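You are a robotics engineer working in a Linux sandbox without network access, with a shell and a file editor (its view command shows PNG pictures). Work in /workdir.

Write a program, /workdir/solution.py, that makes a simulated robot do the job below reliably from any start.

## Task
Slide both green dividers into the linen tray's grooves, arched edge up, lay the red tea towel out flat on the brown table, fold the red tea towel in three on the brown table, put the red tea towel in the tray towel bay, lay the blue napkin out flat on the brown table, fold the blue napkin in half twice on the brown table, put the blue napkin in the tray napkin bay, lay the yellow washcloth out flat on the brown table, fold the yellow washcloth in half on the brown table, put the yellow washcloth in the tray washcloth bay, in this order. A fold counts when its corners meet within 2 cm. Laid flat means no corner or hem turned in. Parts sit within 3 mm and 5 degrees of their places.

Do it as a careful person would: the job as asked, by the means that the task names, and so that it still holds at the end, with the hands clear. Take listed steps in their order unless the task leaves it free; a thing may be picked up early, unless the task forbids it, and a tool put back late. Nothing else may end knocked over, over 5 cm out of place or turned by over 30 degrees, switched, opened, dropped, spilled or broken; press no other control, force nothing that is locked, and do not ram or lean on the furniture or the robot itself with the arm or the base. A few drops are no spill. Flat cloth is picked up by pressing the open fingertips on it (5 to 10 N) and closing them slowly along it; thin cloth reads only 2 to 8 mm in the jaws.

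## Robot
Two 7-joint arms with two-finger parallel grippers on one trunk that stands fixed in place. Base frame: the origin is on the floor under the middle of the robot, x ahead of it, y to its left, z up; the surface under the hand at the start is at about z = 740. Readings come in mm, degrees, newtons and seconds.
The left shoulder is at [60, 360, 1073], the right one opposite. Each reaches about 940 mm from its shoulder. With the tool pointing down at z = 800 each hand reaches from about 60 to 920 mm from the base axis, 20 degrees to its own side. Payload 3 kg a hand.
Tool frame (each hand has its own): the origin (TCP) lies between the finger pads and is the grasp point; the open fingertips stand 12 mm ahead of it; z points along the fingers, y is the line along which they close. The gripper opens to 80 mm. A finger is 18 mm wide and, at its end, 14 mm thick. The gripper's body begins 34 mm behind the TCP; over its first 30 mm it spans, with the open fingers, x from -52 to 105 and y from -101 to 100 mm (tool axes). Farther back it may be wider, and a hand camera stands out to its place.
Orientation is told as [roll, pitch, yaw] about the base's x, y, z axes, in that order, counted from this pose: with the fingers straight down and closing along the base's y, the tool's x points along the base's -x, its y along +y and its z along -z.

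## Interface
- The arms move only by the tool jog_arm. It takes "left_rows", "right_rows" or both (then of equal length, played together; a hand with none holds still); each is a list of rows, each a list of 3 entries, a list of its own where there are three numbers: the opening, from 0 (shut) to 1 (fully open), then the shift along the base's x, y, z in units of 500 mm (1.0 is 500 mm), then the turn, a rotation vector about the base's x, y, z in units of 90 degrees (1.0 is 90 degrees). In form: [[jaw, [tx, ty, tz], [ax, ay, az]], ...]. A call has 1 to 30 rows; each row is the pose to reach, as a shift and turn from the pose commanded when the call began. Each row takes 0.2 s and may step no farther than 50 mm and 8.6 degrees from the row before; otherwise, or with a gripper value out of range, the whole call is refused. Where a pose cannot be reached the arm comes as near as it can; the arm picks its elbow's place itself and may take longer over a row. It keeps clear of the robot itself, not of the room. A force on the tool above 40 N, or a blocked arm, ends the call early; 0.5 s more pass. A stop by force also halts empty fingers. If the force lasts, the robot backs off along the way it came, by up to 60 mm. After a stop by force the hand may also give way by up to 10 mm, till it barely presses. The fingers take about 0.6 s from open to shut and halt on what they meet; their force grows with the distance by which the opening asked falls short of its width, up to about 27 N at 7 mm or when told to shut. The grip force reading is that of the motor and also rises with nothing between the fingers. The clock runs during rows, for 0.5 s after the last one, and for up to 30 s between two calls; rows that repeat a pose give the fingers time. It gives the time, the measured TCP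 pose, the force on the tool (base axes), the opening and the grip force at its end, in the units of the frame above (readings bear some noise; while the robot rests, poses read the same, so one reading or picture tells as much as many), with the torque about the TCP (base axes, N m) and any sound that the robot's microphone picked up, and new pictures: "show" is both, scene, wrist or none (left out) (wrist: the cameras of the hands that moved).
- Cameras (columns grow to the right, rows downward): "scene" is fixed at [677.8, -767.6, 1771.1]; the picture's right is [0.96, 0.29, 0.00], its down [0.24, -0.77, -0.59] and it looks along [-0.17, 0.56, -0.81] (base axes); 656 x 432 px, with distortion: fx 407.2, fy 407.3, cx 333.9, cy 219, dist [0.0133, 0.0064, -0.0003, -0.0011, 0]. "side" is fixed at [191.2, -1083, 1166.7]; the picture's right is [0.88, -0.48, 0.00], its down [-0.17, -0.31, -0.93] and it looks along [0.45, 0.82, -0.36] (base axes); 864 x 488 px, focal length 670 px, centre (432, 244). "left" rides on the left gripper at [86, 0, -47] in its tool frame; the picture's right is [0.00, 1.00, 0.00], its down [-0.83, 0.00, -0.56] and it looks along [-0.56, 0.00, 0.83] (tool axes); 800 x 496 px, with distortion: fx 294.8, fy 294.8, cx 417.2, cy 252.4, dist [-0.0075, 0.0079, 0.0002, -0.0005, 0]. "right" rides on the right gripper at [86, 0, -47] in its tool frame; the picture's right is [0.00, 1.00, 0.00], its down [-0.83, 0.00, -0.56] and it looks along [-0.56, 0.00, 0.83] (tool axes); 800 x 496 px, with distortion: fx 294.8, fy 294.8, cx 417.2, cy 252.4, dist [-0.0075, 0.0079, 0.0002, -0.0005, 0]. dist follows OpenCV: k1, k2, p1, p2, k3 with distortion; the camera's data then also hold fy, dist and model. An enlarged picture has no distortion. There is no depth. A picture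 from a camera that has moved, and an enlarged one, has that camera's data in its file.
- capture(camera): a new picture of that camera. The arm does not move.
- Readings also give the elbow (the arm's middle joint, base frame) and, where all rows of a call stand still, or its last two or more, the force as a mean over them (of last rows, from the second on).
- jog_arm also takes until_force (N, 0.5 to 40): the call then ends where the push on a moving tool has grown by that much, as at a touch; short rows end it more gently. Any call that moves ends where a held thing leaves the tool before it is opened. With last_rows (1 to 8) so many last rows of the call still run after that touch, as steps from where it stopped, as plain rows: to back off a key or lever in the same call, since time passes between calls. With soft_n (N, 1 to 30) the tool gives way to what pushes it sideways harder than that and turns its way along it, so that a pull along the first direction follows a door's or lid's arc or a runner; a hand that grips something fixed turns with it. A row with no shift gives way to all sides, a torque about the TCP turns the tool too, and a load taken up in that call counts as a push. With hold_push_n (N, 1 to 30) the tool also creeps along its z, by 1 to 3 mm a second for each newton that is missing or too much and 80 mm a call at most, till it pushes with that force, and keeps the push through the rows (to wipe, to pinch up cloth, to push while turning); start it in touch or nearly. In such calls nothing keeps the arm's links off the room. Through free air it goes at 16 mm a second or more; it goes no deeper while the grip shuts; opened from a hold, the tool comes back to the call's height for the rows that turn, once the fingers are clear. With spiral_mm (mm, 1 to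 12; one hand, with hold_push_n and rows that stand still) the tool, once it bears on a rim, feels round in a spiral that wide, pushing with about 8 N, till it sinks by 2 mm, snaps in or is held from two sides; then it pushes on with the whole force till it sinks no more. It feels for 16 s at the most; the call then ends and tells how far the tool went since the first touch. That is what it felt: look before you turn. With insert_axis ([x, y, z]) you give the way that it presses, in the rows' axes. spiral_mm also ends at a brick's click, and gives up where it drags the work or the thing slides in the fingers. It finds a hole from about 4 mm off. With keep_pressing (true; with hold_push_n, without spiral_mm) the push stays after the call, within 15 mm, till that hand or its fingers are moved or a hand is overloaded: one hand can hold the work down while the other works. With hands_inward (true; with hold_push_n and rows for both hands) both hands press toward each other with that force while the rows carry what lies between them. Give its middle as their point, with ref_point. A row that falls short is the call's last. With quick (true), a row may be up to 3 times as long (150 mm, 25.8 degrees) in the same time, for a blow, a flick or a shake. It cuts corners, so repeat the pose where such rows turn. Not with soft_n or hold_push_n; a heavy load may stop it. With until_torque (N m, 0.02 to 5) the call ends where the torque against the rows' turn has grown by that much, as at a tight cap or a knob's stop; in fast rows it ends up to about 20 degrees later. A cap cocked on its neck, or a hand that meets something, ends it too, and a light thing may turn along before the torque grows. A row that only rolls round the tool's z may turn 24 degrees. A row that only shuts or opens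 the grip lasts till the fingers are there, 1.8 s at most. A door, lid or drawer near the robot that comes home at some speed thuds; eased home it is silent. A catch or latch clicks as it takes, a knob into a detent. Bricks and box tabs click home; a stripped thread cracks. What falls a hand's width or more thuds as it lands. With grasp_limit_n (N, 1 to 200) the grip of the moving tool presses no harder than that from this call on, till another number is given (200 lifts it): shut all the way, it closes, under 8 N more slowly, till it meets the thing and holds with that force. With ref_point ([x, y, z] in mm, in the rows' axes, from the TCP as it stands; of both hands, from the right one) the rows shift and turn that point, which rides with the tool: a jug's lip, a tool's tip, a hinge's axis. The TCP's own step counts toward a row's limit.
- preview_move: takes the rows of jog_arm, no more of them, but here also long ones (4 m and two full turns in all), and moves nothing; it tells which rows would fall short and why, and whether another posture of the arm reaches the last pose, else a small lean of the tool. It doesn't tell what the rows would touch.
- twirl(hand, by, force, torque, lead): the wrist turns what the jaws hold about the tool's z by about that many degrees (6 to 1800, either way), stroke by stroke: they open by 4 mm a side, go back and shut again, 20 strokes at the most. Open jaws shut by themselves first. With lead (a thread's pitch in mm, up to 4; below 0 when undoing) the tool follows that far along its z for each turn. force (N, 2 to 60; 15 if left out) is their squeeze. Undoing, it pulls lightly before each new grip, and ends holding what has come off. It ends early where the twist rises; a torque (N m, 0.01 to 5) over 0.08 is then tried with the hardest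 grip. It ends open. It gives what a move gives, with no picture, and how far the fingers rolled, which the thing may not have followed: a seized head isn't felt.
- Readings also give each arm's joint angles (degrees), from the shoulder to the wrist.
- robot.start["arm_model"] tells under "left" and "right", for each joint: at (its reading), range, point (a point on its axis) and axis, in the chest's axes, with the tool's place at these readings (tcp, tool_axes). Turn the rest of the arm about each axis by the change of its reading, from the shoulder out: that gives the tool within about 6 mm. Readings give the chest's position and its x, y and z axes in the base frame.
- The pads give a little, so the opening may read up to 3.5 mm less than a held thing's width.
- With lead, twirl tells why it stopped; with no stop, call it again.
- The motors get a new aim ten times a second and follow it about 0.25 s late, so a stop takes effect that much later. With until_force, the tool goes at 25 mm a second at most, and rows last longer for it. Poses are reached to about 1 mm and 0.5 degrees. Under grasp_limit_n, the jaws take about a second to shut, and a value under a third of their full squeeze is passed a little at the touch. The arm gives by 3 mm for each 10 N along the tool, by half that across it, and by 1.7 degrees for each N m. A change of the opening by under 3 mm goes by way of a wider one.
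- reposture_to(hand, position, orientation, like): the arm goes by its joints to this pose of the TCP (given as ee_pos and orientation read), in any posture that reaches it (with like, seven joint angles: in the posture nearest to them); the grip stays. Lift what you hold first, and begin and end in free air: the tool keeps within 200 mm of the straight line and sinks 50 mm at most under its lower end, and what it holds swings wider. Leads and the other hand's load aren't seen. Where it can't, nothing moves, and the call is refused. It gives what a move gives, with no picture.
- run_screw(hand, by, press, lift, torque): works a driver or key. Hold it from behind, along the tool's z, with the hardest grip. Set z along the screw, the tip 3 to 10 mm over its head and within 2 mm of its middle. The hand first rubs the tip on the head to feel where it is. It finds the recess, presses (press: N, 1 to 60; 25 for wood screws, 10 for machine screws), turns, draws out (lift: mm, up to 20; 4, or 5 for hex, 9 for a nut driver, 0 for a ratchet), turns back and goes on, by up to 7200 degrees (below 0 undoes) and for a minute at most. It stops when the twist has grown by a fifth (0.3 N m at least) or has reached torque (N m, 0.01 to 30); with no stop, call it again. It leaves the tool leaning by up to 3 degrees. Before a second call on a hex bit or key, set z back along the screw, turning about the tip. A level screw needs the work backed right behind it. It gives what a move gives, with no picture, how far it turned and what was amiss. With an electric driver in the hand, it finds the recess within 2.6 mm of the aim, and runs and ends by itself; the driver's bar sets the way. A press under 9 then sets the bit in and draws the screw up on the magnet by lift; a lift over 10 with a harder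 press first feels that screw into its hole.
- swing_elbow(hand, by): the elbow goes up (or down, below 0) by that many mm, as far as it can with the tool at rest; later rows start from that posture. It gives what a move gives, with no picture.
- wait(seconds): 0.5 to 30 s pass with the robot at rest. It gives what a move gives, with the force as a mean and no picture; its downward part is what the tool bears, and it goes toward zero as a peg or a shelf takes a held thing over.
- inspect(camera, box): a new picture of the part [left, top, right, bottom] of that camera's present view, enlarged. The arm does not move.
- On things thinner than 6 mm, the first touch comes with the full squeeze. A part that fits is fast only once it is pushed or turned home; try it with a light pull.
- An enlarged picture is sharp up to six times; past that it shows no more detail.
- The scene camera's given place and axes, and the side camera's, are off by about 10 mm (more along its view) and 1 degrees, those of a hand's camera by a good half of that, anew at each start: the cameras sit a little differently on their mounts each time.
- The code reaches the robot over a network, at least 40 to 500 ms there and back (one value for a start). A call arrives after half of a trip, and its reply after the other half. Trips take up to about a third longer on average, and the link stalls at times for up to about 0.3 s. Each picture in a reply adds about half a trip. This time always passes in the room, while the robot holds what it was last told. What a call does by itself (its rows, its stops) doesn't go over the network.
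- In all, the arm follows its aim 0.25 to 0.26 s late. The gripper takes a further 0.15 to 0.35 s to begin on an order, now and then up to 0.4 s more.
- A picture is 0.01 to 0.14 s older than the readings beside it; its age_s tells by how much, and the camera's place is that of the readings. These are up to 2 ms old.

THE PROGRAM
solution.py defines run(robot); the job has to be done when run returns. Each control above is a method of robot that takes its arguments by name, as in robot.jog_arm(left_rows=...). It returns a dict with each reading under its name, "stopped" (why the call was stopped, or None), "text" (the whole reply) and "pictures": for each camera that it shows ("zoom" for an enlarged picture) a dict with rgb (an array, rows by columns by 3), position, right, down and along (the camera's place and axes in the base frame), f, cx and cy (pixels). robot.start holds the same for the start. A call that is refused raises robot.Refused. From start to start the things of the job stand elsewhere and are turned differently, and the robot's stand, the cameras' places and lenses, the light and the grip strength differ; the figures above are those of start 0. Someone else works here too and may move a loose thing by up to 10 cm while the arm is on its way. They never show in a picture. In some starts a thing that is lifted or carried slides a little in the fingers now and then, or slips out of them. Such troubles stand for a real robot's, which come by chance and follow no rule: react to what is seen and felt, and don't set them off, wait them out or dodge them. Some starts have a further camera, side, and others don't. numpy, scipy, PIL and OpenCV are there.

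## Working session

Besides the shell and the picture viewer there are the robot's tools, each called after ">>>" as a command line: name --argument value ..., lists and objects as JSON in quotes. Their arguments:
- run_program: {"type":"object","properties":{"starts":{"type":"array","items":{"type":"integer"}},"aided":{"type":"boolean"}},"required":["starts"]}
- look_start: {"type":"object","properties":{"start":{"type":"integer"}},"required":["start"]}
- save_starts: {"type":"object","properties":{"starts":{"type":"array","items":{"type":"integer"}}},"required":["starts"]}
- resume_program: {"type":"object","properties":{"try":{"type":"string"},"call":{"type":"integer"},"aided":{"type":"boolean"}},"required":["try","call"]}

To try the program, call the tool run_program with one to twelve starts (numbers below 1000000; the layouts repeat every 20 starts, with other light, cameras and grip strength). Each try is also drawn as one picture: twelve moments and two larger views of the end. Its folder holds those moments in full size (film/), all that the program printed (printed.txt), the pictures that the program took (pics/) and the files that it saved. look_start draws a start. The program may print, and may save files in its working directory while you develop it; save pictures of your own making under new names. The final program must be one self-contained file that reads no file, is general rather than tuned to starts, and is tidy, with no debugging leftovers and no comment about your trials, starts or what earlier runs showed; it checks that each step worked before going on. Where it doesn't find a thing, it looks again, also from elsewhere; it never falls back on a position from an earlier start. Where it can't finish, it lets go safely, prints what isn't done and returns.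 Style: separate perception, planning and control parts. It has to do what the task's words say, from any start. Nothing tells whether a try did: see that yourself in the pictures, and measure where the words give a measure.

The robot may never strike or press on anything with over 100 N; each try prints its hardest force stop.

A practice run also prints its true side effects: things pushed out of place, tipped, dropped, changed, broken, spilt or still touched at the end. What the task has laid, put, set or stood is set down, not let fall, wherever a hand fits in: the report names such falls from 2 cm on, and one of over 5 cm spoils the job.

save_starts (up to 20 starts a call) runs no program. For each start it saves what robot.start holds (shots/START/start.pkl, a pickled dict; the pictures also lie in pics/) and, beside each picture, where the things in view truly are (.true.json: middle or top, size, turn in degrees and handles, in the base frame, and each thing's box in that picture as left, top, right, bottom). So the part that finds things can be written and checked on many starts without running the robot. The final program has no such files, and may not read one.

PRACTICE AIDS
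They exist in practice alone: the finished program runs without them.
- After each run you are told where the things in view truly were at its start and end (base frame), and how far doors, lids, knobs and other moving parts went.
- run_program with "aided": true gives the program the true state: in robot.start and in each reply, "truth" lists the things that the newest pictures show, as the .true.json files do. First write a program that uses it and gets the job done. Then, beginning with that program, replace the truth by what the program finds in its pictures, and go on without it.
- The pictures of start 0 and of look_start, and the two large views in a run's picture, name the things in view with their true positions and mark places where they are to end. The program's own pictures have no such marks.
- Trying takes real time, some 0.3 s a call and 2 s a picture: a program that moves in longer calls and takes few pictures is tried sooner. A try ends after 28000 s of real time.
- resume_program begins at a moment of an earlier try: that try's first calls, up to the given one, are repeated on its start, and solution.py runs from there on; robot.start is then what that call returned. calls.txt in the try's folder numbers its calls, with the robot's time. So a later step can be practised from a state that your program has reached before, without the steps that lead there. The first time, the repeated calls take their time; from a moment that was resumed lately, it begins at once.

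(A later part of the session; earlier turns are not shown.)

```bash
cd /workdir && cat src/j_cloth.py src/k_linen.py src/z_job.py
```

```text
# ======================================================================================
# Control: handling cloth
# ======================================================================================

ASIDE = {"left": Pose(vec(330, 470, 1120), tool(-90)), "right": Pose(vec(400, -380, 1050), tool(60))}


class ClothHands:
    """The elementary moves on cloth: look, pinch, let go, trail, spread, turn over and lay in."""

    PRESS, TAUT, TILT, STROKE = 7.0, 8.0, 14.0, 45.0

    def __init__(self, arms, scene):
        self.arms, self.scene, self.z = arms, scene, scene.table_z
        self.places, self.misses = {}, 0

    # Looking.

    def outline_in(self, view, cloth, around):
        plan = Plan(view, around, 430, self.z + cloth.thick + 1)
        x, y = np.moveaxis(plan.xy, -1, 0)
        area = (x > self.scene.near_x + 3) & (x < self.scene.near_x + 690) & (y < self.scene.wall_y - 4)
        mask = cloth_mask(plan, cloth.colour, area & (y > self.scene.tray.middle[1] + TRAY_WIDTH / 2 + 12))
        return None if mask is None else Outline(plan, mask)

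    def view_of(self, spot, yaw=0):
        hand = "left" if spot[1] > -60 else "right"
        target = lifted((spot[0], min(spot[1], self.scene.wall_y - 190)), self.z)
        pose = viewpoint(target + 110 * lifted(toward(yaw), 0), 500, yaw, 24)
        if not feasible(hand, pose):
            pose = overhead(hand, target, 500, yaw, 20)
        self.clear_for([hand])
        return self.arms.view_from(hand, pose, 0.95)

    def look(self, cloth):
        """The cloth's whole outline, from above where it was last seen or put, or else elsewhere."""
        near = self.scene.near_x
        spot, others = self.places[cloth], [vec(near + 200, 100), vec(near + 380, 380), vec(near + 250, -200)]
        for attempt in range(7):
            outline = self.outline_in(self.view_of(spot, -90 * (attempt % 3 == 2)), cloth, spot)
            if outline and not outline.cut_off:
                self.places[cloth] = outline.centre
                return outline
            spot = outline.box().mean(0) if outline else others[attempt % 3]
        raise Unfinished(f"the {cloth.name} was not found")

    def left_behind(self, cloth, hand, pinch):
        """True if cloth still lies where the hem lay that this hand has just raised."""
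        plan = Plan(self.arms.view(hand), pinch.at, 130, self.z + cloth.thick)
        depth, aside = (plan.xy - pinch.at) @ pinch.inward + BITE, abs((plan.xy - pinch.at) @ left_of(pinch.inward))
        sure, _ = cloth_tones(plan, plan.seen & (depth < 25) & (depth > -80) & (aside < 45))
        return sure[cloth.colour][(depth > 2) & (depth < 22) & (aside < 25)].mean() > 0.12

    # Holding.

    def clear_for(self, hands):
        """Sends an idle hand out of the way."""
        for hand in HANDS:
            if hand not in hands and not self.arms.fly(hand, ASIDE[hand]):
                self.arms.go(hand, ASIDE[hand])

    def hover(self, grips):
        """Brings the hands over their pinches, in whichever order keeps them apart."""
        self.clear_for(grips)
        poses = {hand: leaning(hand, raised(grip.pose, 130)) for hand, grip in grips.items()}
        return all([self.arms.fly(hand, pose) for hand, pose in 2 * list(poses.items())][len(poses):])

    def holding(self, cloth, hands):
        return all(0.6 * cloth.thick + 0.4 < self.arms.width(hand) < 17 for hand in hands)

    def pinch(self, cloth, grips, layers=1):
        """Presses the fingertips down and shuts them slowly, the inner one staying in its place."""
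        arms = self.arms
        opening = BITE + (10 if layers == 1 else 5)
        stack = 0 if layers == 1 else layers * cloth.thick - 0.3 + 0.4 * min(self.misses, 2)

        def stage(placed, left_open, height=0.0):
            return {hand: Step(*raised(closing_pose(grip, placed, stack), height + sunk[hand]), left_open)
                    for hand, grip in grips.items()}

        sunk = dict.fromkeys(grips, layers * cloth.thick)
        if not arms.move(in_step(stage(opening, opening, 50), stage(opening, opening, 9)), step=36, hold=1):
            self.let_go(grips)
            return False
        stages, width = [stage(opening, opening, 9)] * 4, opening
        sunk = {hand: height + 9 for hand, height in sunk.items()}
        for _ in range(3):
            widths = [*np.arange(width, 7, -5), 0]
            for before, after in zip(widths, widths[1:]):
                stages += [stage(max(after, 3), before), stage(max(after, 3), after)]
            if arms.move(in_step(*stages, stage(3, 0)), hold_push_n=self.PRESS, insert_axis=[0, 0, -1]):
                break
            stages, width = [], min(map(arms.width, grips))
            sunk = {hand: arms.aim[hand].at[2] - closing_pose(grip, width, stack).at[2] for hand, grip in grips.items()}
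        held = self.holding(cloth, grips)
        self.misses = 0 if held else self.misses + 1
        if not held:
            self.let_go(grips)
        return held

    def let_go(self, hands, stroke=(0, 0), opening=34):
        """Opens the fingers and rises; a stroke first brushes flat the hem that stood between them."""
        arms = self.arms
        arms.move({hand: [Step(opening=opening)] for hand in hands})
        beyond = {hand: Pose(arms.aim[hand].at + (*stroke, 0), arms.aim[hand].axes) for hand in hands}
        self.mark("open", hands)
        arms.move({hand: [leaning(hand, pose), leaning(hand, raised(pose, 25))] for hand, pose in beyond.items()}, step=14)
        arms.move({hand: [leaning(hand, raised(pose, 125))] for hand, pose in beyond.items()})

    def carry(self, cloth, paths, **options):
        """Moves hands that hold cloth; if one loses it, the others put it down."""
        arms = self.arms
        if arms.move(paths, **options) and all(arms.width(hand) > 0.7 for hand in paths):
            return True
        arms.move({hand: [leaning(hand, Pose(lifted(arms.aim[hand].at, self.z + 90), arms.aim[hand].axes), 20)]
                   for hand in paths})
        self.let_go(paths)
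        return False

    def peel(self, cloth, grips, layers):
        """Pinches the end of a stack and raises it a little; puts it back unless all layers came."""
        (hand, grip), = grips.items()
        if not (self.hover(grips) and self.pinch(cloth, grips, layers)):
            return False

        def at(run, height):
            return leaning(hand, tip_pose(grip.pinch.at + run * grip.pinch.inward, self.z + height, tool(grip.yaw)))

        if not self.carry(cloth, {hand: [at(5, 22), at(28, 52), at(62, 72)]}, step=22):
            return False
        if not self.left_behind(cloth, hand, grip.pinch):
            return True
        self.misses += 1
        self.arms.move({hand: [at(25, 25), at(0, layers * cloth.thick + 5)]}, step=18)
        self.let_go(grips, -self.STROKE * grip.pinch.inward, 24)
        return False

    # Moves.

    def shift(self, cloth, grips, spot):
        """Lifts a heap of cloth and puts it down at a spot."""
        (hand, grip), = grips.items()
        if not (self.hover(grips) and self.pinch(cloth, grips)):
            return False
        self.places[cloth] = spot
        path = [tip_pose(grip.pinch.at, self.z + 240, tool(grip.yaw)), tip_pose(spot, self.z + 240, tool(-90)),
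                tip_pose(spot, self.z + 25, tool(-90))]
        if not self.carry(cloth, {hand: [leaning(hand, pose) for pose in path]}):
            return False
        self.let_go(grips)
        return True

    def trail(self, cloth, grips):
        """Lets the cloth hang from one pinch and draws it out along the table's near side."""
        (hand, grip), = grips.items()
        if not self.pinch(cloth, grips):
            return None
        length, way = diagonal(cloth), vec(0, 1 if hand == "left" else -1)
        middle = self.places[cloth] = vec(self.scene.near_x + 135, 90)
        end = middle + way * length / 2
        start = end - way * (length + 60)

        def at(xy, height, yaw=-135 * way[1]):
            return leaning(hand, tip_pose(xy, self.z + height, tool(yaw)))

        if not (self.carry(cloth, {hand: [at(grip.pinch.at, 0.7 * length, grip.yaw), at(start, length + 15)]}, hold=3)
                and self.carry(cloth, {hand: [at(start + 60 * way, length - 35), at(end - 35 * way, 28), at(end, 9)]},
                               step=36)):
            return None
        self.let_go(grips)
        return {hand: end}

    def spread_stages(self, cloth, grips, slack):
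        """The poses that lift a cloth by two pinches, and a maker of those over its laying place."""
        scene, (left, right) = self.scene, (grips[hand].pinch.at for hand in HANDS)
        span, bearing, middle = size(left - right) + self.TAUT, 90 + (heading(left - right) + 90) % 360 - 180, (left + right) / 2
        drop = cloth.length if span < 1.15 * cloth.width else cloth.width
        breadth = max(span + 14, cloth.width)
        end = vec(385 if drop > 300 else 410,
                  min(scene.rest_y + 40 + breadth / 2, scene.wall_y - 240 - breadth / 2))

        def at(run, height, span, tilt):
            return pair_steps(grips, end + (run, 0), self.z + height, span, tilt=tilt)

        run = next(run for run in np.arange(1.3 * drop + 60, 0, -10) if all(
            reach_margin(hand, pose) > 12 for hand, pose in at(run, drop + 20, span + slack, 35).items()))
        eased = np.clip(bearing, 55, 125)
        swung = middle + abs(bearing - eased) / 70 * (vec(520, end[1]) - middle)
        lift = [pair_steps(grips, middle, self.z + 18, span, bearing),
                pair_steps(grips, swung, self.z + 90, span, eased),
                pair_steps(grips, swung, self.z + 0.6 * drop, span, (eased + 90) / 2),
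                pair_steps(grips, (swung + end + (run, 0)) / 2, self.z + drop + 20, span, 90, 18),
                at(run, drop + 20, span, 35)]
        return [{hand: leaning(hand, pose) for hand, pose in stage.items()} for stage in lift], at, run, drop, span

    def can_spread(self, cloth, grips, slack):
        down = {hand: grip.pose for hand, grip in grips.items()}
        return self.hover(grips) and self.arms.can_move(in_step(down, *self.spread_stages(cloth, grips, slack)[0]))

    def spread(self, cloth, grips, slack):
        """Lifts the cloth by two pinches, pulls them taut and lays it down toward the robot."""
        arms = self.arms
        lift, at, run, drop, span = self.spread_stages(cloth, grips, slack)
        if not self.pinch(cloth, grips):
            return None
        self.places[cloth] = (at(0, 0, 0, 0)["left"].at + (drop / 2 - BITE, 0, 0))[:2]
        if not self.carry(cloth, in_step(*lift), step=42):
            return None
        if slack:
            arms.move(in_step(at(run, drop + 20, span + slack, 35)), step=5, until_force=3)
            span = arms.pose("left").at[1] - arms.pose("right").at[1] - 2
        down = at(0, cloth.thick + 4 + self.TILT / 2, span, self.TILT)
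        if not self.carry(cloth, in_step(at(run, drop + 10, span, 35), at(run - 50, drop - 40, span, 35),
                                         at(50, 28, span, self.TILT), down), step=34):
            return None
        self.mark("laid", grips)
        self.let_go(grips, (-self.STROKE, 0), 24)
        return {hand: pose.at[:2] for hand, pose in down.items()}

    def turn_over(self, cloth, grips, targets, fold):
        """Carries a pinched hem over to the targets, kept taut if two hands hold it."""
        if not (self.peel(cloth, grips, fold.lifts) if fold.lifts > 1
                else self.hover(grips) and self.pinch(cloth, grips)):
            return False
        middle = np.mean([grip.pinch.at for grip in grips.values()], axis=0)
        onward = unit(np.mean(list(targets.values()), axis=0) - middle)
        end_z = self.z + fold.layers * cloth.thick + 5 + self.TILT / 2
        paths = {}
        for hand, grip in grips.items():
            pull = unit(grip.pinch.at - middle) * self.TAUT / 2
            arc = list(fold_arc(grip.pinch.at + pull, targets[hand] + pull, self.z, end_z))
            paths[hand] = [leaning(hand, tip_pose(xy, z, tipped(onward, self.TILT * min(k / 4, 1)) @ tool(grip.yaw)), 16)
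                           for k, (xy, z) in enumerate(arc)][2 * (fold.lifts > 1):]
        if not self.carry(cloth, paths, step=24):
            return False
        self.mark("laid", grips)
        self.let_go(grips, self.STROKE * onward, 24)
        return True

    def lay_in(self, cloth, grip, length):
        """Lets a folded cloth hang from one end and lays it lengthwise into its bay."""
        tray, floor_z = self.scene.tray, self.z + TRAY_FLOOR
        bay, hang = tray.bay(CLOTHS.index(cloth)), length - BITE
        way = tray.across * np.sign(tray.across[1])
        end, start = bay + way * (length / 2 - BITE), bay - way * (length / 2 + 2)
        clear_z = floor_z + DIVIDER_HEIGHT + hang + 45

        def at(xy, z, yaw=heading(way) - 90, tilt=0):
            return leaning("right", tip_pose(xy, z, tipped(way, tilt) @ tool(yaw)))

        if not self.peel(cloth, {"right": grip}, cloth.folds[-1].layers):
            return False
        over = self.places[cloth] = grip.pinch.at + max(0.8 * hang, 70) * grip.pinch.inward
        if not self.carry(cloth, {"right": [at(over, self.z + hang, grip.yaw), at(over, clear_z, grip.yaw)]}, step=30):
            return False
        self.mark("hang", ["right"])
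        self.places[cloth] = bay
        if not (self.carry(cloth, {"right": [at(bay, clear_z)]}, step=32, hold=3)
                and self.carry(cloth, {"right": [at(bay, floor_z + hang + 22), at(start, floor_z + hang + 22)]},
                               step=22, hold=2)):
            return False
        self.mark("in", ["right"])
        if not self.carry(cloth, {"right": [at(start + 6 * way, floor_z + hang), at(start + 45 * way, floor_z + hang - 25),
                                            at(end - 25 * way, floor_z + 40, tilt=7), at(end, floor_z + 15, tilt=7)]},
                          step=18):
            return False
        self.mark("down", ["right"])
        room = (TRAY_WIDTH - length) / 2 + BITE - 44
        self.let_go(["right"], min(room, self.STROKE) * way, 22)
        return True

    def mark(self, what, hands):
        pass

# ======================================================================================
# Control: one cloth from heap to bay
# ======================================================================================

class Linen:
    """Spreads, folds and stows the cloths, judging each move by a new look."""

    def __init__(self, arms, scene):
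        self.arms, self.scene, self.z = arms, scene, scene.table_z
        self.hands = ClothHands(arms, scene)
        self.waiting = list(CLOTHS)
        for cloth in CLOTHS:
            outline = self.hands.outline_in(scene.first_views["left"], cloth, SURVEY_AT["left"])
            self.hands.places[cloth] = outline.centre if outline else SURVEY_AT["left"][:2]

    def make_room(self, cloth):
        """Moves the cloths that wait their turn to free spots along the wall."""
        scene, places = self.scene, self.hands.places
        for other in self.waiting:
            for _ in range(3):
                free = [spot for spot in (vec(scene.near_x + run, scene.wall_y - 135) for run in (430, 160))
                        if all(size(spot - places[one]) > 200 for one in self.waiting if one is not other)]
                if other is cloth or not free or places[other][1] > scene.wall_y - 185:
                    break
                grip = plan_grip("left", heap_pinch(self.hands.look(other), vec(1, 0)), self.z)
                if grip:
                    self.hands.shift(other, {"left": grip}, free[0])

    def flatten(self, cloth):
        laid, tried = None, []
        for _ in range(30):
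            self.make_room(cloth)
            outline = self.hands.look(cloth)
            if is_flat(outline, cloth):
                return outline
            laid = self.open_out(cloth, outline, laid, tried)
        raise Unfinished(f"the {cloth.name} would not lie flat")

    def open_out(self, cloth, outline, laid, tried):
        """Makes the best move that the arms can manage; tells how it left the cloth."""
        hands = self.hands
        for move in opening_moves(outline, cloth, laid, tried, 8 * (hands.misses % 3)):
            if max(pinch.at[1] for pinch in move.pinches) > self.scene.wall_y - 125:
                continue
            if move.kind == "trail":
                grips = plan_single(move.pinches[0], self.z)
                if not (grips and hands.hover(grips)):
                    continue
                spots = hands.trail(cloth, grips)
            else:
                slack = 70 if move.kind == "slant" else 0 if coverage(outline, cloth) > 0.85 and min(move.beliefs) > 0.3 else 35
                grips = next((grips for grips in plan_pairs(move.pinches, self.z)
                              if hands.can_spread(cloth, grips, slack)), None)
                if not grips:
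                    continue
                spots = hands.spread(cloth, grips, slack)
            tried.append((move.kind, np.mean([pinch.at for pinch in move.pinches], axis=0), outline.area))
            if not spots:
                return laid if hands.misses else None
            beliefs = [next(belief for pinch, belief in zip(move.pinches, move.beliefs) if pinch is grip.pinch)
                       for grip in grips.values()]
            return Laid(move.kind, np.array([spots[hand] for hand in grips]), beliefs)
        raise Unfinished(f"the {cloth.name} lies out of reach")

    def fold(self, cloth, outline, fold):
        corners = side_toward(outline, fold.way)
        if fold.lifts == 1:
            grips = next(iter(plan_pairs(end_pinches(outline, *corners[1:3]), self.z)), None)
        else:
            grips = plan_single(middle_pinch(outline, *corners[1:3]), self.z)
        return bool(grips) and self.hands.turn_over(cloth, grips, fold_targets(grips, corners, fold.share), fold)

    def stow(self, cloth, outline):
        pinch = middle_pinch(outline, *side_toward(outline, (0, 1))[1:3])
        grip = plan_grip("right", pinch, self.z, outward=vec(-1, 0))
        return self.hands.lay_in(cloth, grip, cloth.folds[-1].extent[1])


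def is_flat(outline, cloth):
    corners = side_toward(outline, (1, 0))
    sides = [size(corners[k].at - corners[k - 1].at) for k in range(4)]
    return (min(tip.trueness for tip in corners) > 0.3
            and abs(np.array(sides) - (cloth.width, cloth.length) * 2).max() < 12)

def run(robot):
    arms = Arms(robot)
    scene = Scene(arms)
    scene.survey()
    arms.go("left", HOME["left"])
    DividerFitter(arms, scene).fit_both()
```

```bash
cd /workdir && cat src/e_plan.py src/h_scene.py src/c_rigid.py
```

```text
# ======================================================================================
# Planning: reach, viewpoints and divider grasps
# ======================================================================================

def stretch(hand, pose):
    """The distance from shoulder to wrist with the tool at this pose."""
    span = pose.at - WRIST_BACK * pose.axes[:, 2] - SHOULDER[hand]
    along = span @ pose.axes[:, 2]
    return math.hypot(along, math.sqrt(max(span @ span - along ** 2, 0)) - WRIST_ASIDE)


def reach_margin(hand, pose):
    return ARM_LENGTH - stretch(hand, pose)


def within_reach(hand, pose):
    """The pose, moved in or out at its height if the arm cannot stretch or fold that far."""
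    outward = unit(lifted(pose.at - WRIST_BACK * pose.axes[:, 2] - SHOULDER[hand], 0))
    for _ in range(8):
        now = stretch(hand, pose)
        if ARM_FOLDED - 6 <= now <= ARM_LENGTH - 4:
            break
        pose = Pose(pose.at + outward * (np.clip(now, ARM_FOLDED - 6, ARM_LENGTH - 4) - now), pose.axes)
    return pose


def easy_yaw(hand, at):
    """The yaw at which the last joint stands in the middle of its range."""
    return heading(at[:2] - SHOULDER[hand][:2]) + (-45 if hand == "left" else 45)


def twist(hand, pose):
    """How far the tool is turned from its easy yaw; the wrist allows about 160 either way."""
    forward = -pose.axes[:2, 0] - left_of(pose.axes[:2, 1])
    return (heading(forward) - easy_yaw(hand, pose.at) + 180) % 360 - 180


def feasible(hand, pose):
    return ARM_FOLDED < stretch(hand, pose) < ARM_LENGTH - 6 and abs(twist(hand, pose)) < 157


def upright_posture(model, chest, hand, pose):
    """The joint angles that give this tool pose with the elbow straight up."""
    def miss(free):
        at, axes = vec(*model["tcp"]), np.transpose(model["tool_axes"])
        changes = np.insert(free, 2, 0) - model["at"]
        for point, axis, change in reversed(list(zip(model["point"], model["axis"], changes))):
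            rotation = turn(axis, change)
            at, axes = point + rotation @ (at - point), rotation @ axes
        return np.r_[chest + at - pose.at, 200 * Rotation.from_matrix(axes @ pose.axes.T).as_rotvec()]

    bearing = heading(pose.at - SHOULDER[hand]) * model["axis"][0][2]
    guess = vec(bearing, 0, 110, 0, 70, -45 + twist(hand, pose) * model["axis"][6][2])
    return np.insert(least_squares(miss, guess).x, 2, 0)


def flipped(pose):
    """The same grasp with the two fingers changing places."""
    return Pose(pose.at, pose.axes * (-1, -1, 1))


def viewpoint(target, height, yaw, pitch):
    """The tool pose whose camera looks at a target from this height above it."""
    axes = tool(yaw, pitch)
    along = axes @ CAMERA_ALONG
    return Pose(target + along * height / along[2] - axes @ CAMERA_AT, axes)


def overhead(hand, target, height, yaw, pitch=32):
    """A viewpoint within reach, with the picture's rows level with yaw or its opposite."""
    for lower in np.arange(1, 0.5, -0.05):
        for slant, angle in itertools.product((0, 8, 16), (yaw, yaw + 180)):
            pose = viewpoint(target, height * lower, angle, pitch - slant)
            if feasible(hand, pose):
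                return pose
    return viewpoint(target, height, yaw, pitch)


def compose(a, b):
    return Pose(a.at + a.axes @ b.at, a.axes @ b.axes)


def inverse(pose):
    return Pose(-pose.axes.T @ pose.at, pose.axes.T)


def is_standing(divider):
    return divider.axes[2, 2] > 0.94 and abs(divider.axes[2, 0]) < 0.2


def is_seated(divider, tray, side, floor_z):
    """True if the divider stands in that groove, both ends down, arch up."""
    feet = divider.at + np.array([(0, end * DIVIDER_LENGTH / 2, -DIVIDER_HEIGHT / 2)
                                  for end in (-1, 1)]) @ divider.axes.T
    off = feet[:, :2] - tray.groove(side)
    return (is_standing(divider) and abs(off @ tray.along).max() < 5
            and abs(feet[:, 2] - floor_z).max() < 6)


def top_grasp(divider, shifts=(0, 15, 30, 45)):
    """The right hand's grasp on a standing divider's top, as near its middle as reach allows."""
    along = divider.axes[:, 1] * np.sign(divider.axes[:2, 1] @ (vec(0, 1) + 0.01))
    across = unit(np.cross(along, UP))
    arch = np.cross(across, along)
    for shift in shifts:
        tilt, lean = min(shift / 4, 10), 3 * (shift > 40)
        axes = (turn(across, tilt) @ turn(along, -lean)
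                @ np.column_stack([-along, -across, -arch]))
        grasp = Pose(divider.at - shift * along + (10 + tilt / 2) * arch, axes)
        if reach_margin("right", grasp) > 5:
            break
    return grasp


def crosswise_grasp(divider, table_z):
    """A grasp from above across the middle of a divider that lies or leans anyhow."""
    along = divider.axes[:, 1]
    across = unit(np.cross(along, UP))
    half_height = abs(divider.axes[2, ::2]) @ (DIVIDER_THICK / 2, DIVIDER_HEIGHT / 2)
    tips = max(divider.at[2] - min(half_height, 8) + 1, table_z + 1.5)
    return Pose(lifted(divider.at, tips + FINGERTIP),
                np.column_stack([along, across, np.cross(along, across)]))


def end_grasp(divider, table_z):
    """The left hand's grasp across a flat divider from which a quarter turn stands it up."""
    arch = unit(lifted(divider.axes[:, 2], 0))
    outward = np.cross(UP, arch)
    tips = max(divider.at[2] - DIVIDER_THICK / 2, table_z) + 1
    return Pose(lifted(divider.at + 92 * outward, tips + FINGERTIP),
                np.column_stack([outward, arch, -UP]))


def held_pose(hand_pose, divider, width):
    """The divider in the tool's frame once pads that far apart have squared and centred it."""
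    held = compose(inverse(hand_pose), divider)
    gripped = held.axes[:, 0 if width < 25 else 2]
    gripped = gripped * np.sign(gripped[1])
    square = turn(np.cross(gripped, (0, 1, 0)), math.degrees(math.acos(min(gripped[1], 1))))
    return Pose(square @ held.at * (1, 0, 1), square @ held.axes)


def divider_over_groove(tray, side, sense, shift, foot_z, tilt):
    """A divider above a groove, shifted along it and tilted so that its right end is lower."""
    along = lifted(tray.across * np.sign(tray.across[1]), 0)
    across = np.cross(along, UP)
    axes = turn(across, tilt) @ np.column_stack([sense * across, sense * along, UP])
    foot = lifted(tray.groove(side), foot_z) + shift * along
    return Pose(foot + axes[:, 2] * DIVIDER_HEIGHT / 2, axes)


def divider_on_table(divider, spot, table_z):
    """Where to set down a held divider: on its foot, or flat with its arch away from the robot."""
    rise = divider.axes[2, 2]
    if abs(rise) < 0.7:
        face = UP * np.sign(divider.axes[2, 0])
        axes = np.column_stack([face, np.cross((1, 0, 0), face), (1, 0, 0)])
    else:
        along = vec(0, np.sign(divider.axes[1, 1]), 0)
        arch = UP if rise > 0 else turn((0, 1, 0), -30) @ -UP
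        axes = np.column_stack([np.cross(along, arch), along, arch])
    return Pose(lifted(spot, table_z - (divider_corners() @ axes.T)[:, 2].min()), axes)


def rest_border(dividers):
    """The largest y that the rest under these standing dividers can reach."""
    return max(d.at[1] + abs(d.axes[1, :2]) @ (REST_WIDTH / 2 - 24, REST_LENGTH / 2)
               for d in dividers)


# ======================================================================================
# Control: looking round
# ======================================================================================

HOME = {"left": Pose(vec(380, 430, 1080), tool()), "right": Pose(vec(380, -430, 1080), tool())}
SURVEY_AT = {"left": vec(540, 250, NOMINAL_TABLE), "right": vec(600, -400, NOMINAL_TABLE)}
SURVEY_VIEWS = ((330, -45, 30), (330, -35, 0), (330, 35, 0), (330, 45, 30), (450, 0, 25))


class Scene:
    """What has been measured of the table and the tray."""

    def __init__(self, arms):
        self.arms = arms
        self.table_z = self.near_x = self.wall_y = self.tray = self.rest_y = None
        self.first_views = {}

    def survey(self):
        """Calibrates both hand cameras on their halves of the table, and measures the table."""
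        pictures = {hand: [] for hand in HANDS}
        for shift in (0, -60):
            for height, yaw, pitch in SURVEY_VIEWS:
                self.arms.move({hand: [viewpoint(SURVEY_AT[hand] + (shift, 0, 0), height, sign * yaw, pitch)]
                                for hand, sign in zip(HANDS, (-1, 1))}, hold=2, show="wrist")
                for hand in HANDS:
                    pictures[hand].append(self.arms.reading["pictures"].get(hand)
                                          or self.arms.picture(hand))
            results = {hand: calibrate(pictures[hand], SURVEY_AT[hand]) for hand in HANDS}
            if all(mount is not None for mount, _ in results.values()):
                break
        else:
            raise Unfinished("the hand cameras found too little to calibrate on")
        for hand in HANDS:
            self.arms.mount[hand] = results[hand][0]
            self.first_views[hand] = View(pictures[hand][-1], results[hand][0])
        view = self.first_views["left"]
        self.table_z = table_height(results["left"][1])
        self.near_x = table_edge(view, self.table_z, 0, (180, 420), (-100, 500))
        self.wall_y = table_edge(view, self.table_z, 1, (500, 780), (self.near_x + 20, self.near_x + 400))
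        self.find_tray(self.first_views["right"])

    def find_tray(self, view=None):
        """Searches the right half of the table for the tray, from several places if need be."""
        rim_z = self.table_z + TRAY_RIM
        for shift in ((0, 0), (0, -120), (-100, 0), (0, 140)):
            if view is None:
                pose = overhead("right", SURVEY_AT["right"] + (*shift, 0), 450, 0, 25)
                view = self.arms.view_from("right", pose)
            tray = fit_tray(view, rim_z, search_tray(view, rim_z))
            if tray and self.tray:
                self.tray = Tray(tray.middle, tray.angle + 180 * (tray.along @ self.tray.along < 0))
            elif tray:
                self.tray = orient_tray(view, self.table_z + TRAY_FLOOR, tray)
            if tray:
                return
            view = None
        raise Unfinished("the tray was not found")

    def view_tray(self, spot_of, height, zoom):
        """A view from above a spot of the tray, on which the tray's pose is measured anew."""
        rim_z = self.table_z + TRAY_RIM
        for _ in range(3):
            facing = 180 + (self.tray.angle + 90) % 180 - 90
            pose = overhead("right", lifted(spot_of(self.tray), rim_z), height, facing)
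            view = self.arms.view_from("right", pose, zoom)
            tray = fit_tray(view, rim_z, self.tray)
            if tray:
                self.tray = tray
                return view
            self.find_tray()
        raise Unfinished("the tray could not be measured")


# ======================================================================================
# Perception: table, tray and dividers
# ======================================================================================

def table_edge(view, z, axis, span, across):
    """Where, within span along an axis, the table's straight edge runs across it."""
    along, beside = np.arange(*span), np.arange(*across, 2.0)
    grid = np.stack(np.meshgrid(along, beside, indexing="ij"), -1)
    rgb, seen = view.colours(lifted(grid[..., ::-1] if axis else grid, z))
    tone = np.log(rgb.astype(np.float32) + 8)
    step = np.linalg.norm(ndimage.gaussian_filter(tone, (1.5, 1.5, 0), order=(1, 0, 0)), axis=-1)
    step = np.where(morph(seen, cv2.MORPH_ERODE, 5), np.minimum(step, 0.08), 0)
    return float(along[np.argmax(np.quantile(step, 0.35, axis=1) + step.mean(1))])


class Tray:
    """The tray's middle and the heading of its length, from towel bay to washcloth bay."""

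    def __init__(self, middle, angle):
        self.middle, self.angle = np.asarray(middle, float), angle
        self.along, self.across = toward(angle), toward(angle + 90)

    def place(self, local):
        return self.middle + np.asarray(local, float) @ np.array([self.along, self.across])

    def groove(self, side):
        return self.place((side * GROOVE_AT, 0))

    def bay(self, index):
        return self.place(((index - 1) * BAY_PITCH, 0))


def tray_edges(ribs):
    """Spots on the rim's edges in the tray's frame, each with the way into the bright wood."""
    rows = []
    for side in (-1, 1):
        rows += [(a, side * TRAY_WIDTH / 2, 0, -side) for a in np.linspace(-280, 280, 41)]
        rows += [(side * TRAY_LENGTH / 2, b, -side, 0) for b in np.linspace(-145, 145, 21)]
    if ribs:
        for groove, flank, end in itertools.product((-1, 1), repeat=3):
            rows += [(groove * GROOVE_AT + flank * RIB_OUTSIDE, end * b, -flank, 0)
                     for b in np.linspace(140.5, 143, 4)]
    return np.array(rows).reshape(-1, 2, 2).transpose(1, 0, 2)


def woodiness(rgb):
    red, green, blue = np.moveaxis(rgb.astype(np.float32), -1, 0)
    return np.log(np.maximum(red + green - blue, 0) + 20)


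def search_tray(view, rim_z):
    """The tray's rough pose, by sliding its rim over the whole view."""
    cell, margin = 3.0, 112
    plan = Plan(view, view.at, 260 + cell * margin, rim_z, cell)
    tone, valid = woodiness(plan.rgb), morph(plan.seen, cv2.MORPH_ERODE, 4)
    slope = [valid * np.clip(ndimage.gaussian_filter(tone, 1.3, order=order), -0.1, 0.1)
             for order in ((1, 0), (0, 1))]
    spots, ways = tray_edges(ribs=False)
    count, best = len(tone) - 2 * margin, (-np.inf, None)
    for angle in np.arange(-90, 90, 1.5):
        frame = Tray((0, 0), angle)
        votes = np.zeros((count, count), np.float32)
        cells = np.round(frame.place(spots) / cell).astype(int) + margin
        for (i, j), way in zip(cells, frame.place(ways)):
            window = np.s_[i:i + count, j:j + count]
            votes += way[0] * slope[0][window] + way[1] * slope[1][window]
        if votes.max() > best[0]:
            i, j = np.unravel_index(votes.argmax(), votes.shape)
            best = (votes.max(), Tray(plan.xy[i + margin, j + margin], angle))
    return best[1]


def fit_tray(view, rim_z, tray):
    """The pose refined on the edges of rim and ribs, or None where they are not there."""
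    for reach, ribs in ((9, False), (5, True), (2.5, True)):
        spots, ways = tray_edges(ribs)
        frame, steps = Tray((0, 0), tray.angle), np.arange(-reach - 1, reach + 1.1, 0.25)
        at, ways = tray.place(spots), frame.place(ways)
        rgb, seen = view.colours(lifted(at[:, None] + steps[:, None] * ways[:, None], rim_z))
        slope = ndimage.gaussian_filter1d(woodiness(rgb), 2.5, axis=1, order=1)[:, 4:-4] * 4
        seen = seen.all(1)
        found = seen & (slope.max(1) > 0.05)
        if found.sum() < 20:
            return None
        offset = steps[4:-4][slope.argmax(1)][found]
        effect = np.column_stack([ways, cross2(at - tray.middle, ways) / 200])[found]
        change = least_squares(lambda c: np.r_[effect @ c - offset, 0.1 * c], np.zeros(3),
                               loss="cauchy", f_scale=reach / 3).x
        tray = Tray(tray.middle + change[:2], tray.angle + math.degrees(change[2] / 200))
    return tray if (abs(effect @ change - offset) < 1.8).sum() > 0.6 * seen.sum() else None


def orient_tray(view, floor_z, tray):
    """The same tray, headed toward the end bay with the longer label: WASHCLOTH."""
    grid = np.stack(np.meshgrid(np.arange(-60.0, 60), np.arange(-110.0, 110), indexing="ij"), -1)
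    spread = []
    for side in (-1, 1):
        rgb, seen = view.colours(lifted(tray.place(grid + (side * BAY_PITCH, 0)), floor_z))
        tone = woodiness(rgb)
        ink = (ndimage.grey_closing(tone, (11, 11)) - tone > 0.2) & morph(seen, cv2.MORPH_ERODE, 6)
        spread.append(np.quantile(abs(grid[ink][:, 1]), 0.8) if ink.sum() > 100 else 55)
    return tray if spread[1] >= spread[0] else Tray(tray.middle, tray.angle + 180)


def divider_corners():
    """The divider's corners about its middle: x through its thickness, y along it, z to the arch."""
    y, z = DIVIDER_LENGTH / 2, DIVIDER_HEIGHT / 2
    profile = ((y, -z), (y, z - ARCH_RISE), (y - ARCH_RUN, z))
    return np.array([(face * DIVIDER_THICK / 2, end * a, b)
                     for face in (-1, 1) for end in (-1, 1) for a, b in profile])


class GreenShapes:
    """The green regions of a view and their outlines."""

    def __init__(self, view):
        self.view = view
        red, green, blue = np.moveaxis(cv2.blur(view.rgb.astype(np.float32), (3, 3)) + 6, -1, 0)
        mask = morph((green > 1.22 * red) & (green > 1.08 * blue) & (green > 20), cv2.MORPH_OPEN, 1)
        glaring = (green > 225) & (green >= red) & (blue > red - 6) & (green > blue - 3)
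        self.mask = morph(mask | glaring & morph(mask, cv2.MORPH_DILATE, 18), cv2.MORPH_OPEN, 1)
        self.outlines = [view.slopes_of_pixels(c) for c in contours(self.mask) if len(c) > 60]
        points = np.vstack([self.thinned(outline) for outline in self.outlines] + [np.zeros((0, 2))])
        self.points = points[view.sees(points) & view.sees(points + (0, 0.01))]

    @staticmethod
    def thinned(outline):
        """Every eighth point along a shape's length, and all of those across its short ends."""
        length = np.linalg.svd(outline - outline.mean(0), full_matrices=False)[2][0]
        tangent = np.roll(outline, -4, 0) - np.roll(outline, 4, 0)
        across = abs(cross2(tangent, length)) > 2 * abs(tangent @ length)
        return outline[across | (np.arange(len(outline)) % 8 == 0)]

    def patches(self, z):
        """The middle and the heading of each long green region, were it at height z."""
        for outline in self.outlines:
            xy = self.view.on_level(outline, z)
            (x, y), sides, angle = cv2.minAreaRect(xy.astype(np.float32))
            if 80 < max(sides) < 500:
                yield vec(x, y), angle + (0 if sides[0] > sides[1] else 90)

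    def gaps(self, pose):
        """How far each outline point lies outside the silhouette of a divider so posed."""
        corners = self.view.slopes(pose.at + divider_corners() @ pose.axes.T)
        hull = corners[cv2.convexHull(corners.astype(np.float32), returnPoints=False)[:, 0]]
        sides = np.roll(hull, -1, 0) - hull
        sides /= np.maximum(np.linalg.norm(sides, axis=1, keepdims=True), 1e-9)
        outside = cross2(self.points[:, None] - hull, sides).max(1)
        return outside * ((pose.at - self.view.at) @ self.view.axes[:, 2])

    def share(self, points):
        """The share of these points that the picture shows as green."""
        slopes = self.view.slopes(points)
        pixels = np.round(self.view.pixels(slopes[self.view.sees(slopes)])).astype(int)
        return self.mask[pixels[:, 1], pixels[:, 0]].sum() / len(slopes)

    def cover(self, pose):
        grid = itertools.product((0,), np.linspace(-135, 135, 19), np.linspace(-20, 12, 4))
        return self.share(pose.at + np.array(list(grid)) @ pose.axes.T)


def divider_guesses(shapes, z):
    """Poses, standing or lying, that would explain a long straight piece of green outline."""
    for outline in shapes.outlines:
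        xy = shapes.view.on_level(outline, z).astype(np.float32)
        polygon = cv2.approxPolyDP(xy, 4, True)[:, 0].astype(float)
        if cross2(polygon, np.roll(polygon, -1, 0)).sum() < 0:
            polygon = polygon[::-1]
        for a, b in zip(polygon, np.roll(polygon, -1, 0)):
            if size(b - a) < 100:
                continue
            along = lifted(unit(b - a), 0)
            inward = np.cross(UP, along)
            for arch, inset in ((UP, 5), (-UP, 5), (inward, 26), (-inward, 26)):
                yield Pose(lifted((a + b) / 2, z) + inset * inward,
                           np.column_stack([np.cross(along, arch), along, arch]))


def fit_divider(all_shapes, pose):
    """The pose refined on the green outlines, with how much outline it explains."""
    def moved(change):
        return Pose(pose.at + change[:3],
                    pose.axes @ Rotation.from_rotvec(change[3:] / (140, 25, 140)).as_matrix())

    def gaps(change):
        return np.concatenate([shapes.gaps(moved(change)) for shapes in all_shapes])

    change = np.zeros(6)
    for scale in (5, 1.5, 0.5):
        change = least_squares(lambda c: np.r_[gaps(c), 0.01 * c], change, loss="arctan",
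                               f_scale=scale, max_nfev=20).x
    cover = min(shapes.cover(moved(change)) for shapes in all_shapes)
    arch_down = moved(change).axes[2, 2] < -0.94
    support = np.exp(-(gaps(change) / 1.2) ** 2).sum() * (0.85 if arch_down else 1)
    return moved(change), support * (cover > 0.7)


def find_dividers(views, z):
    """The poses of the dividers that all these views show, the clearest first."""
    all_shapes = [GreenShapes(view) for view in views]
    fits = [fit_divider(all_shapes, guess) for guess in divider_guesses(all_shapes[0], z)]
    found = []
    for pose, support in sorted(fits, key=lambda fit: -fit[1]):
        fresh = sum((abs(shapes.gaps(pose)) < 1.2).sum() for shapes in all_shapes)
        if support > 0 and fresh > 50 * len(views):
            found.append(pose)
            for shapes in all_shapes:
                shapes.points = shapes.points[shapes.gaps(pose) > 2.5]
    return found
```

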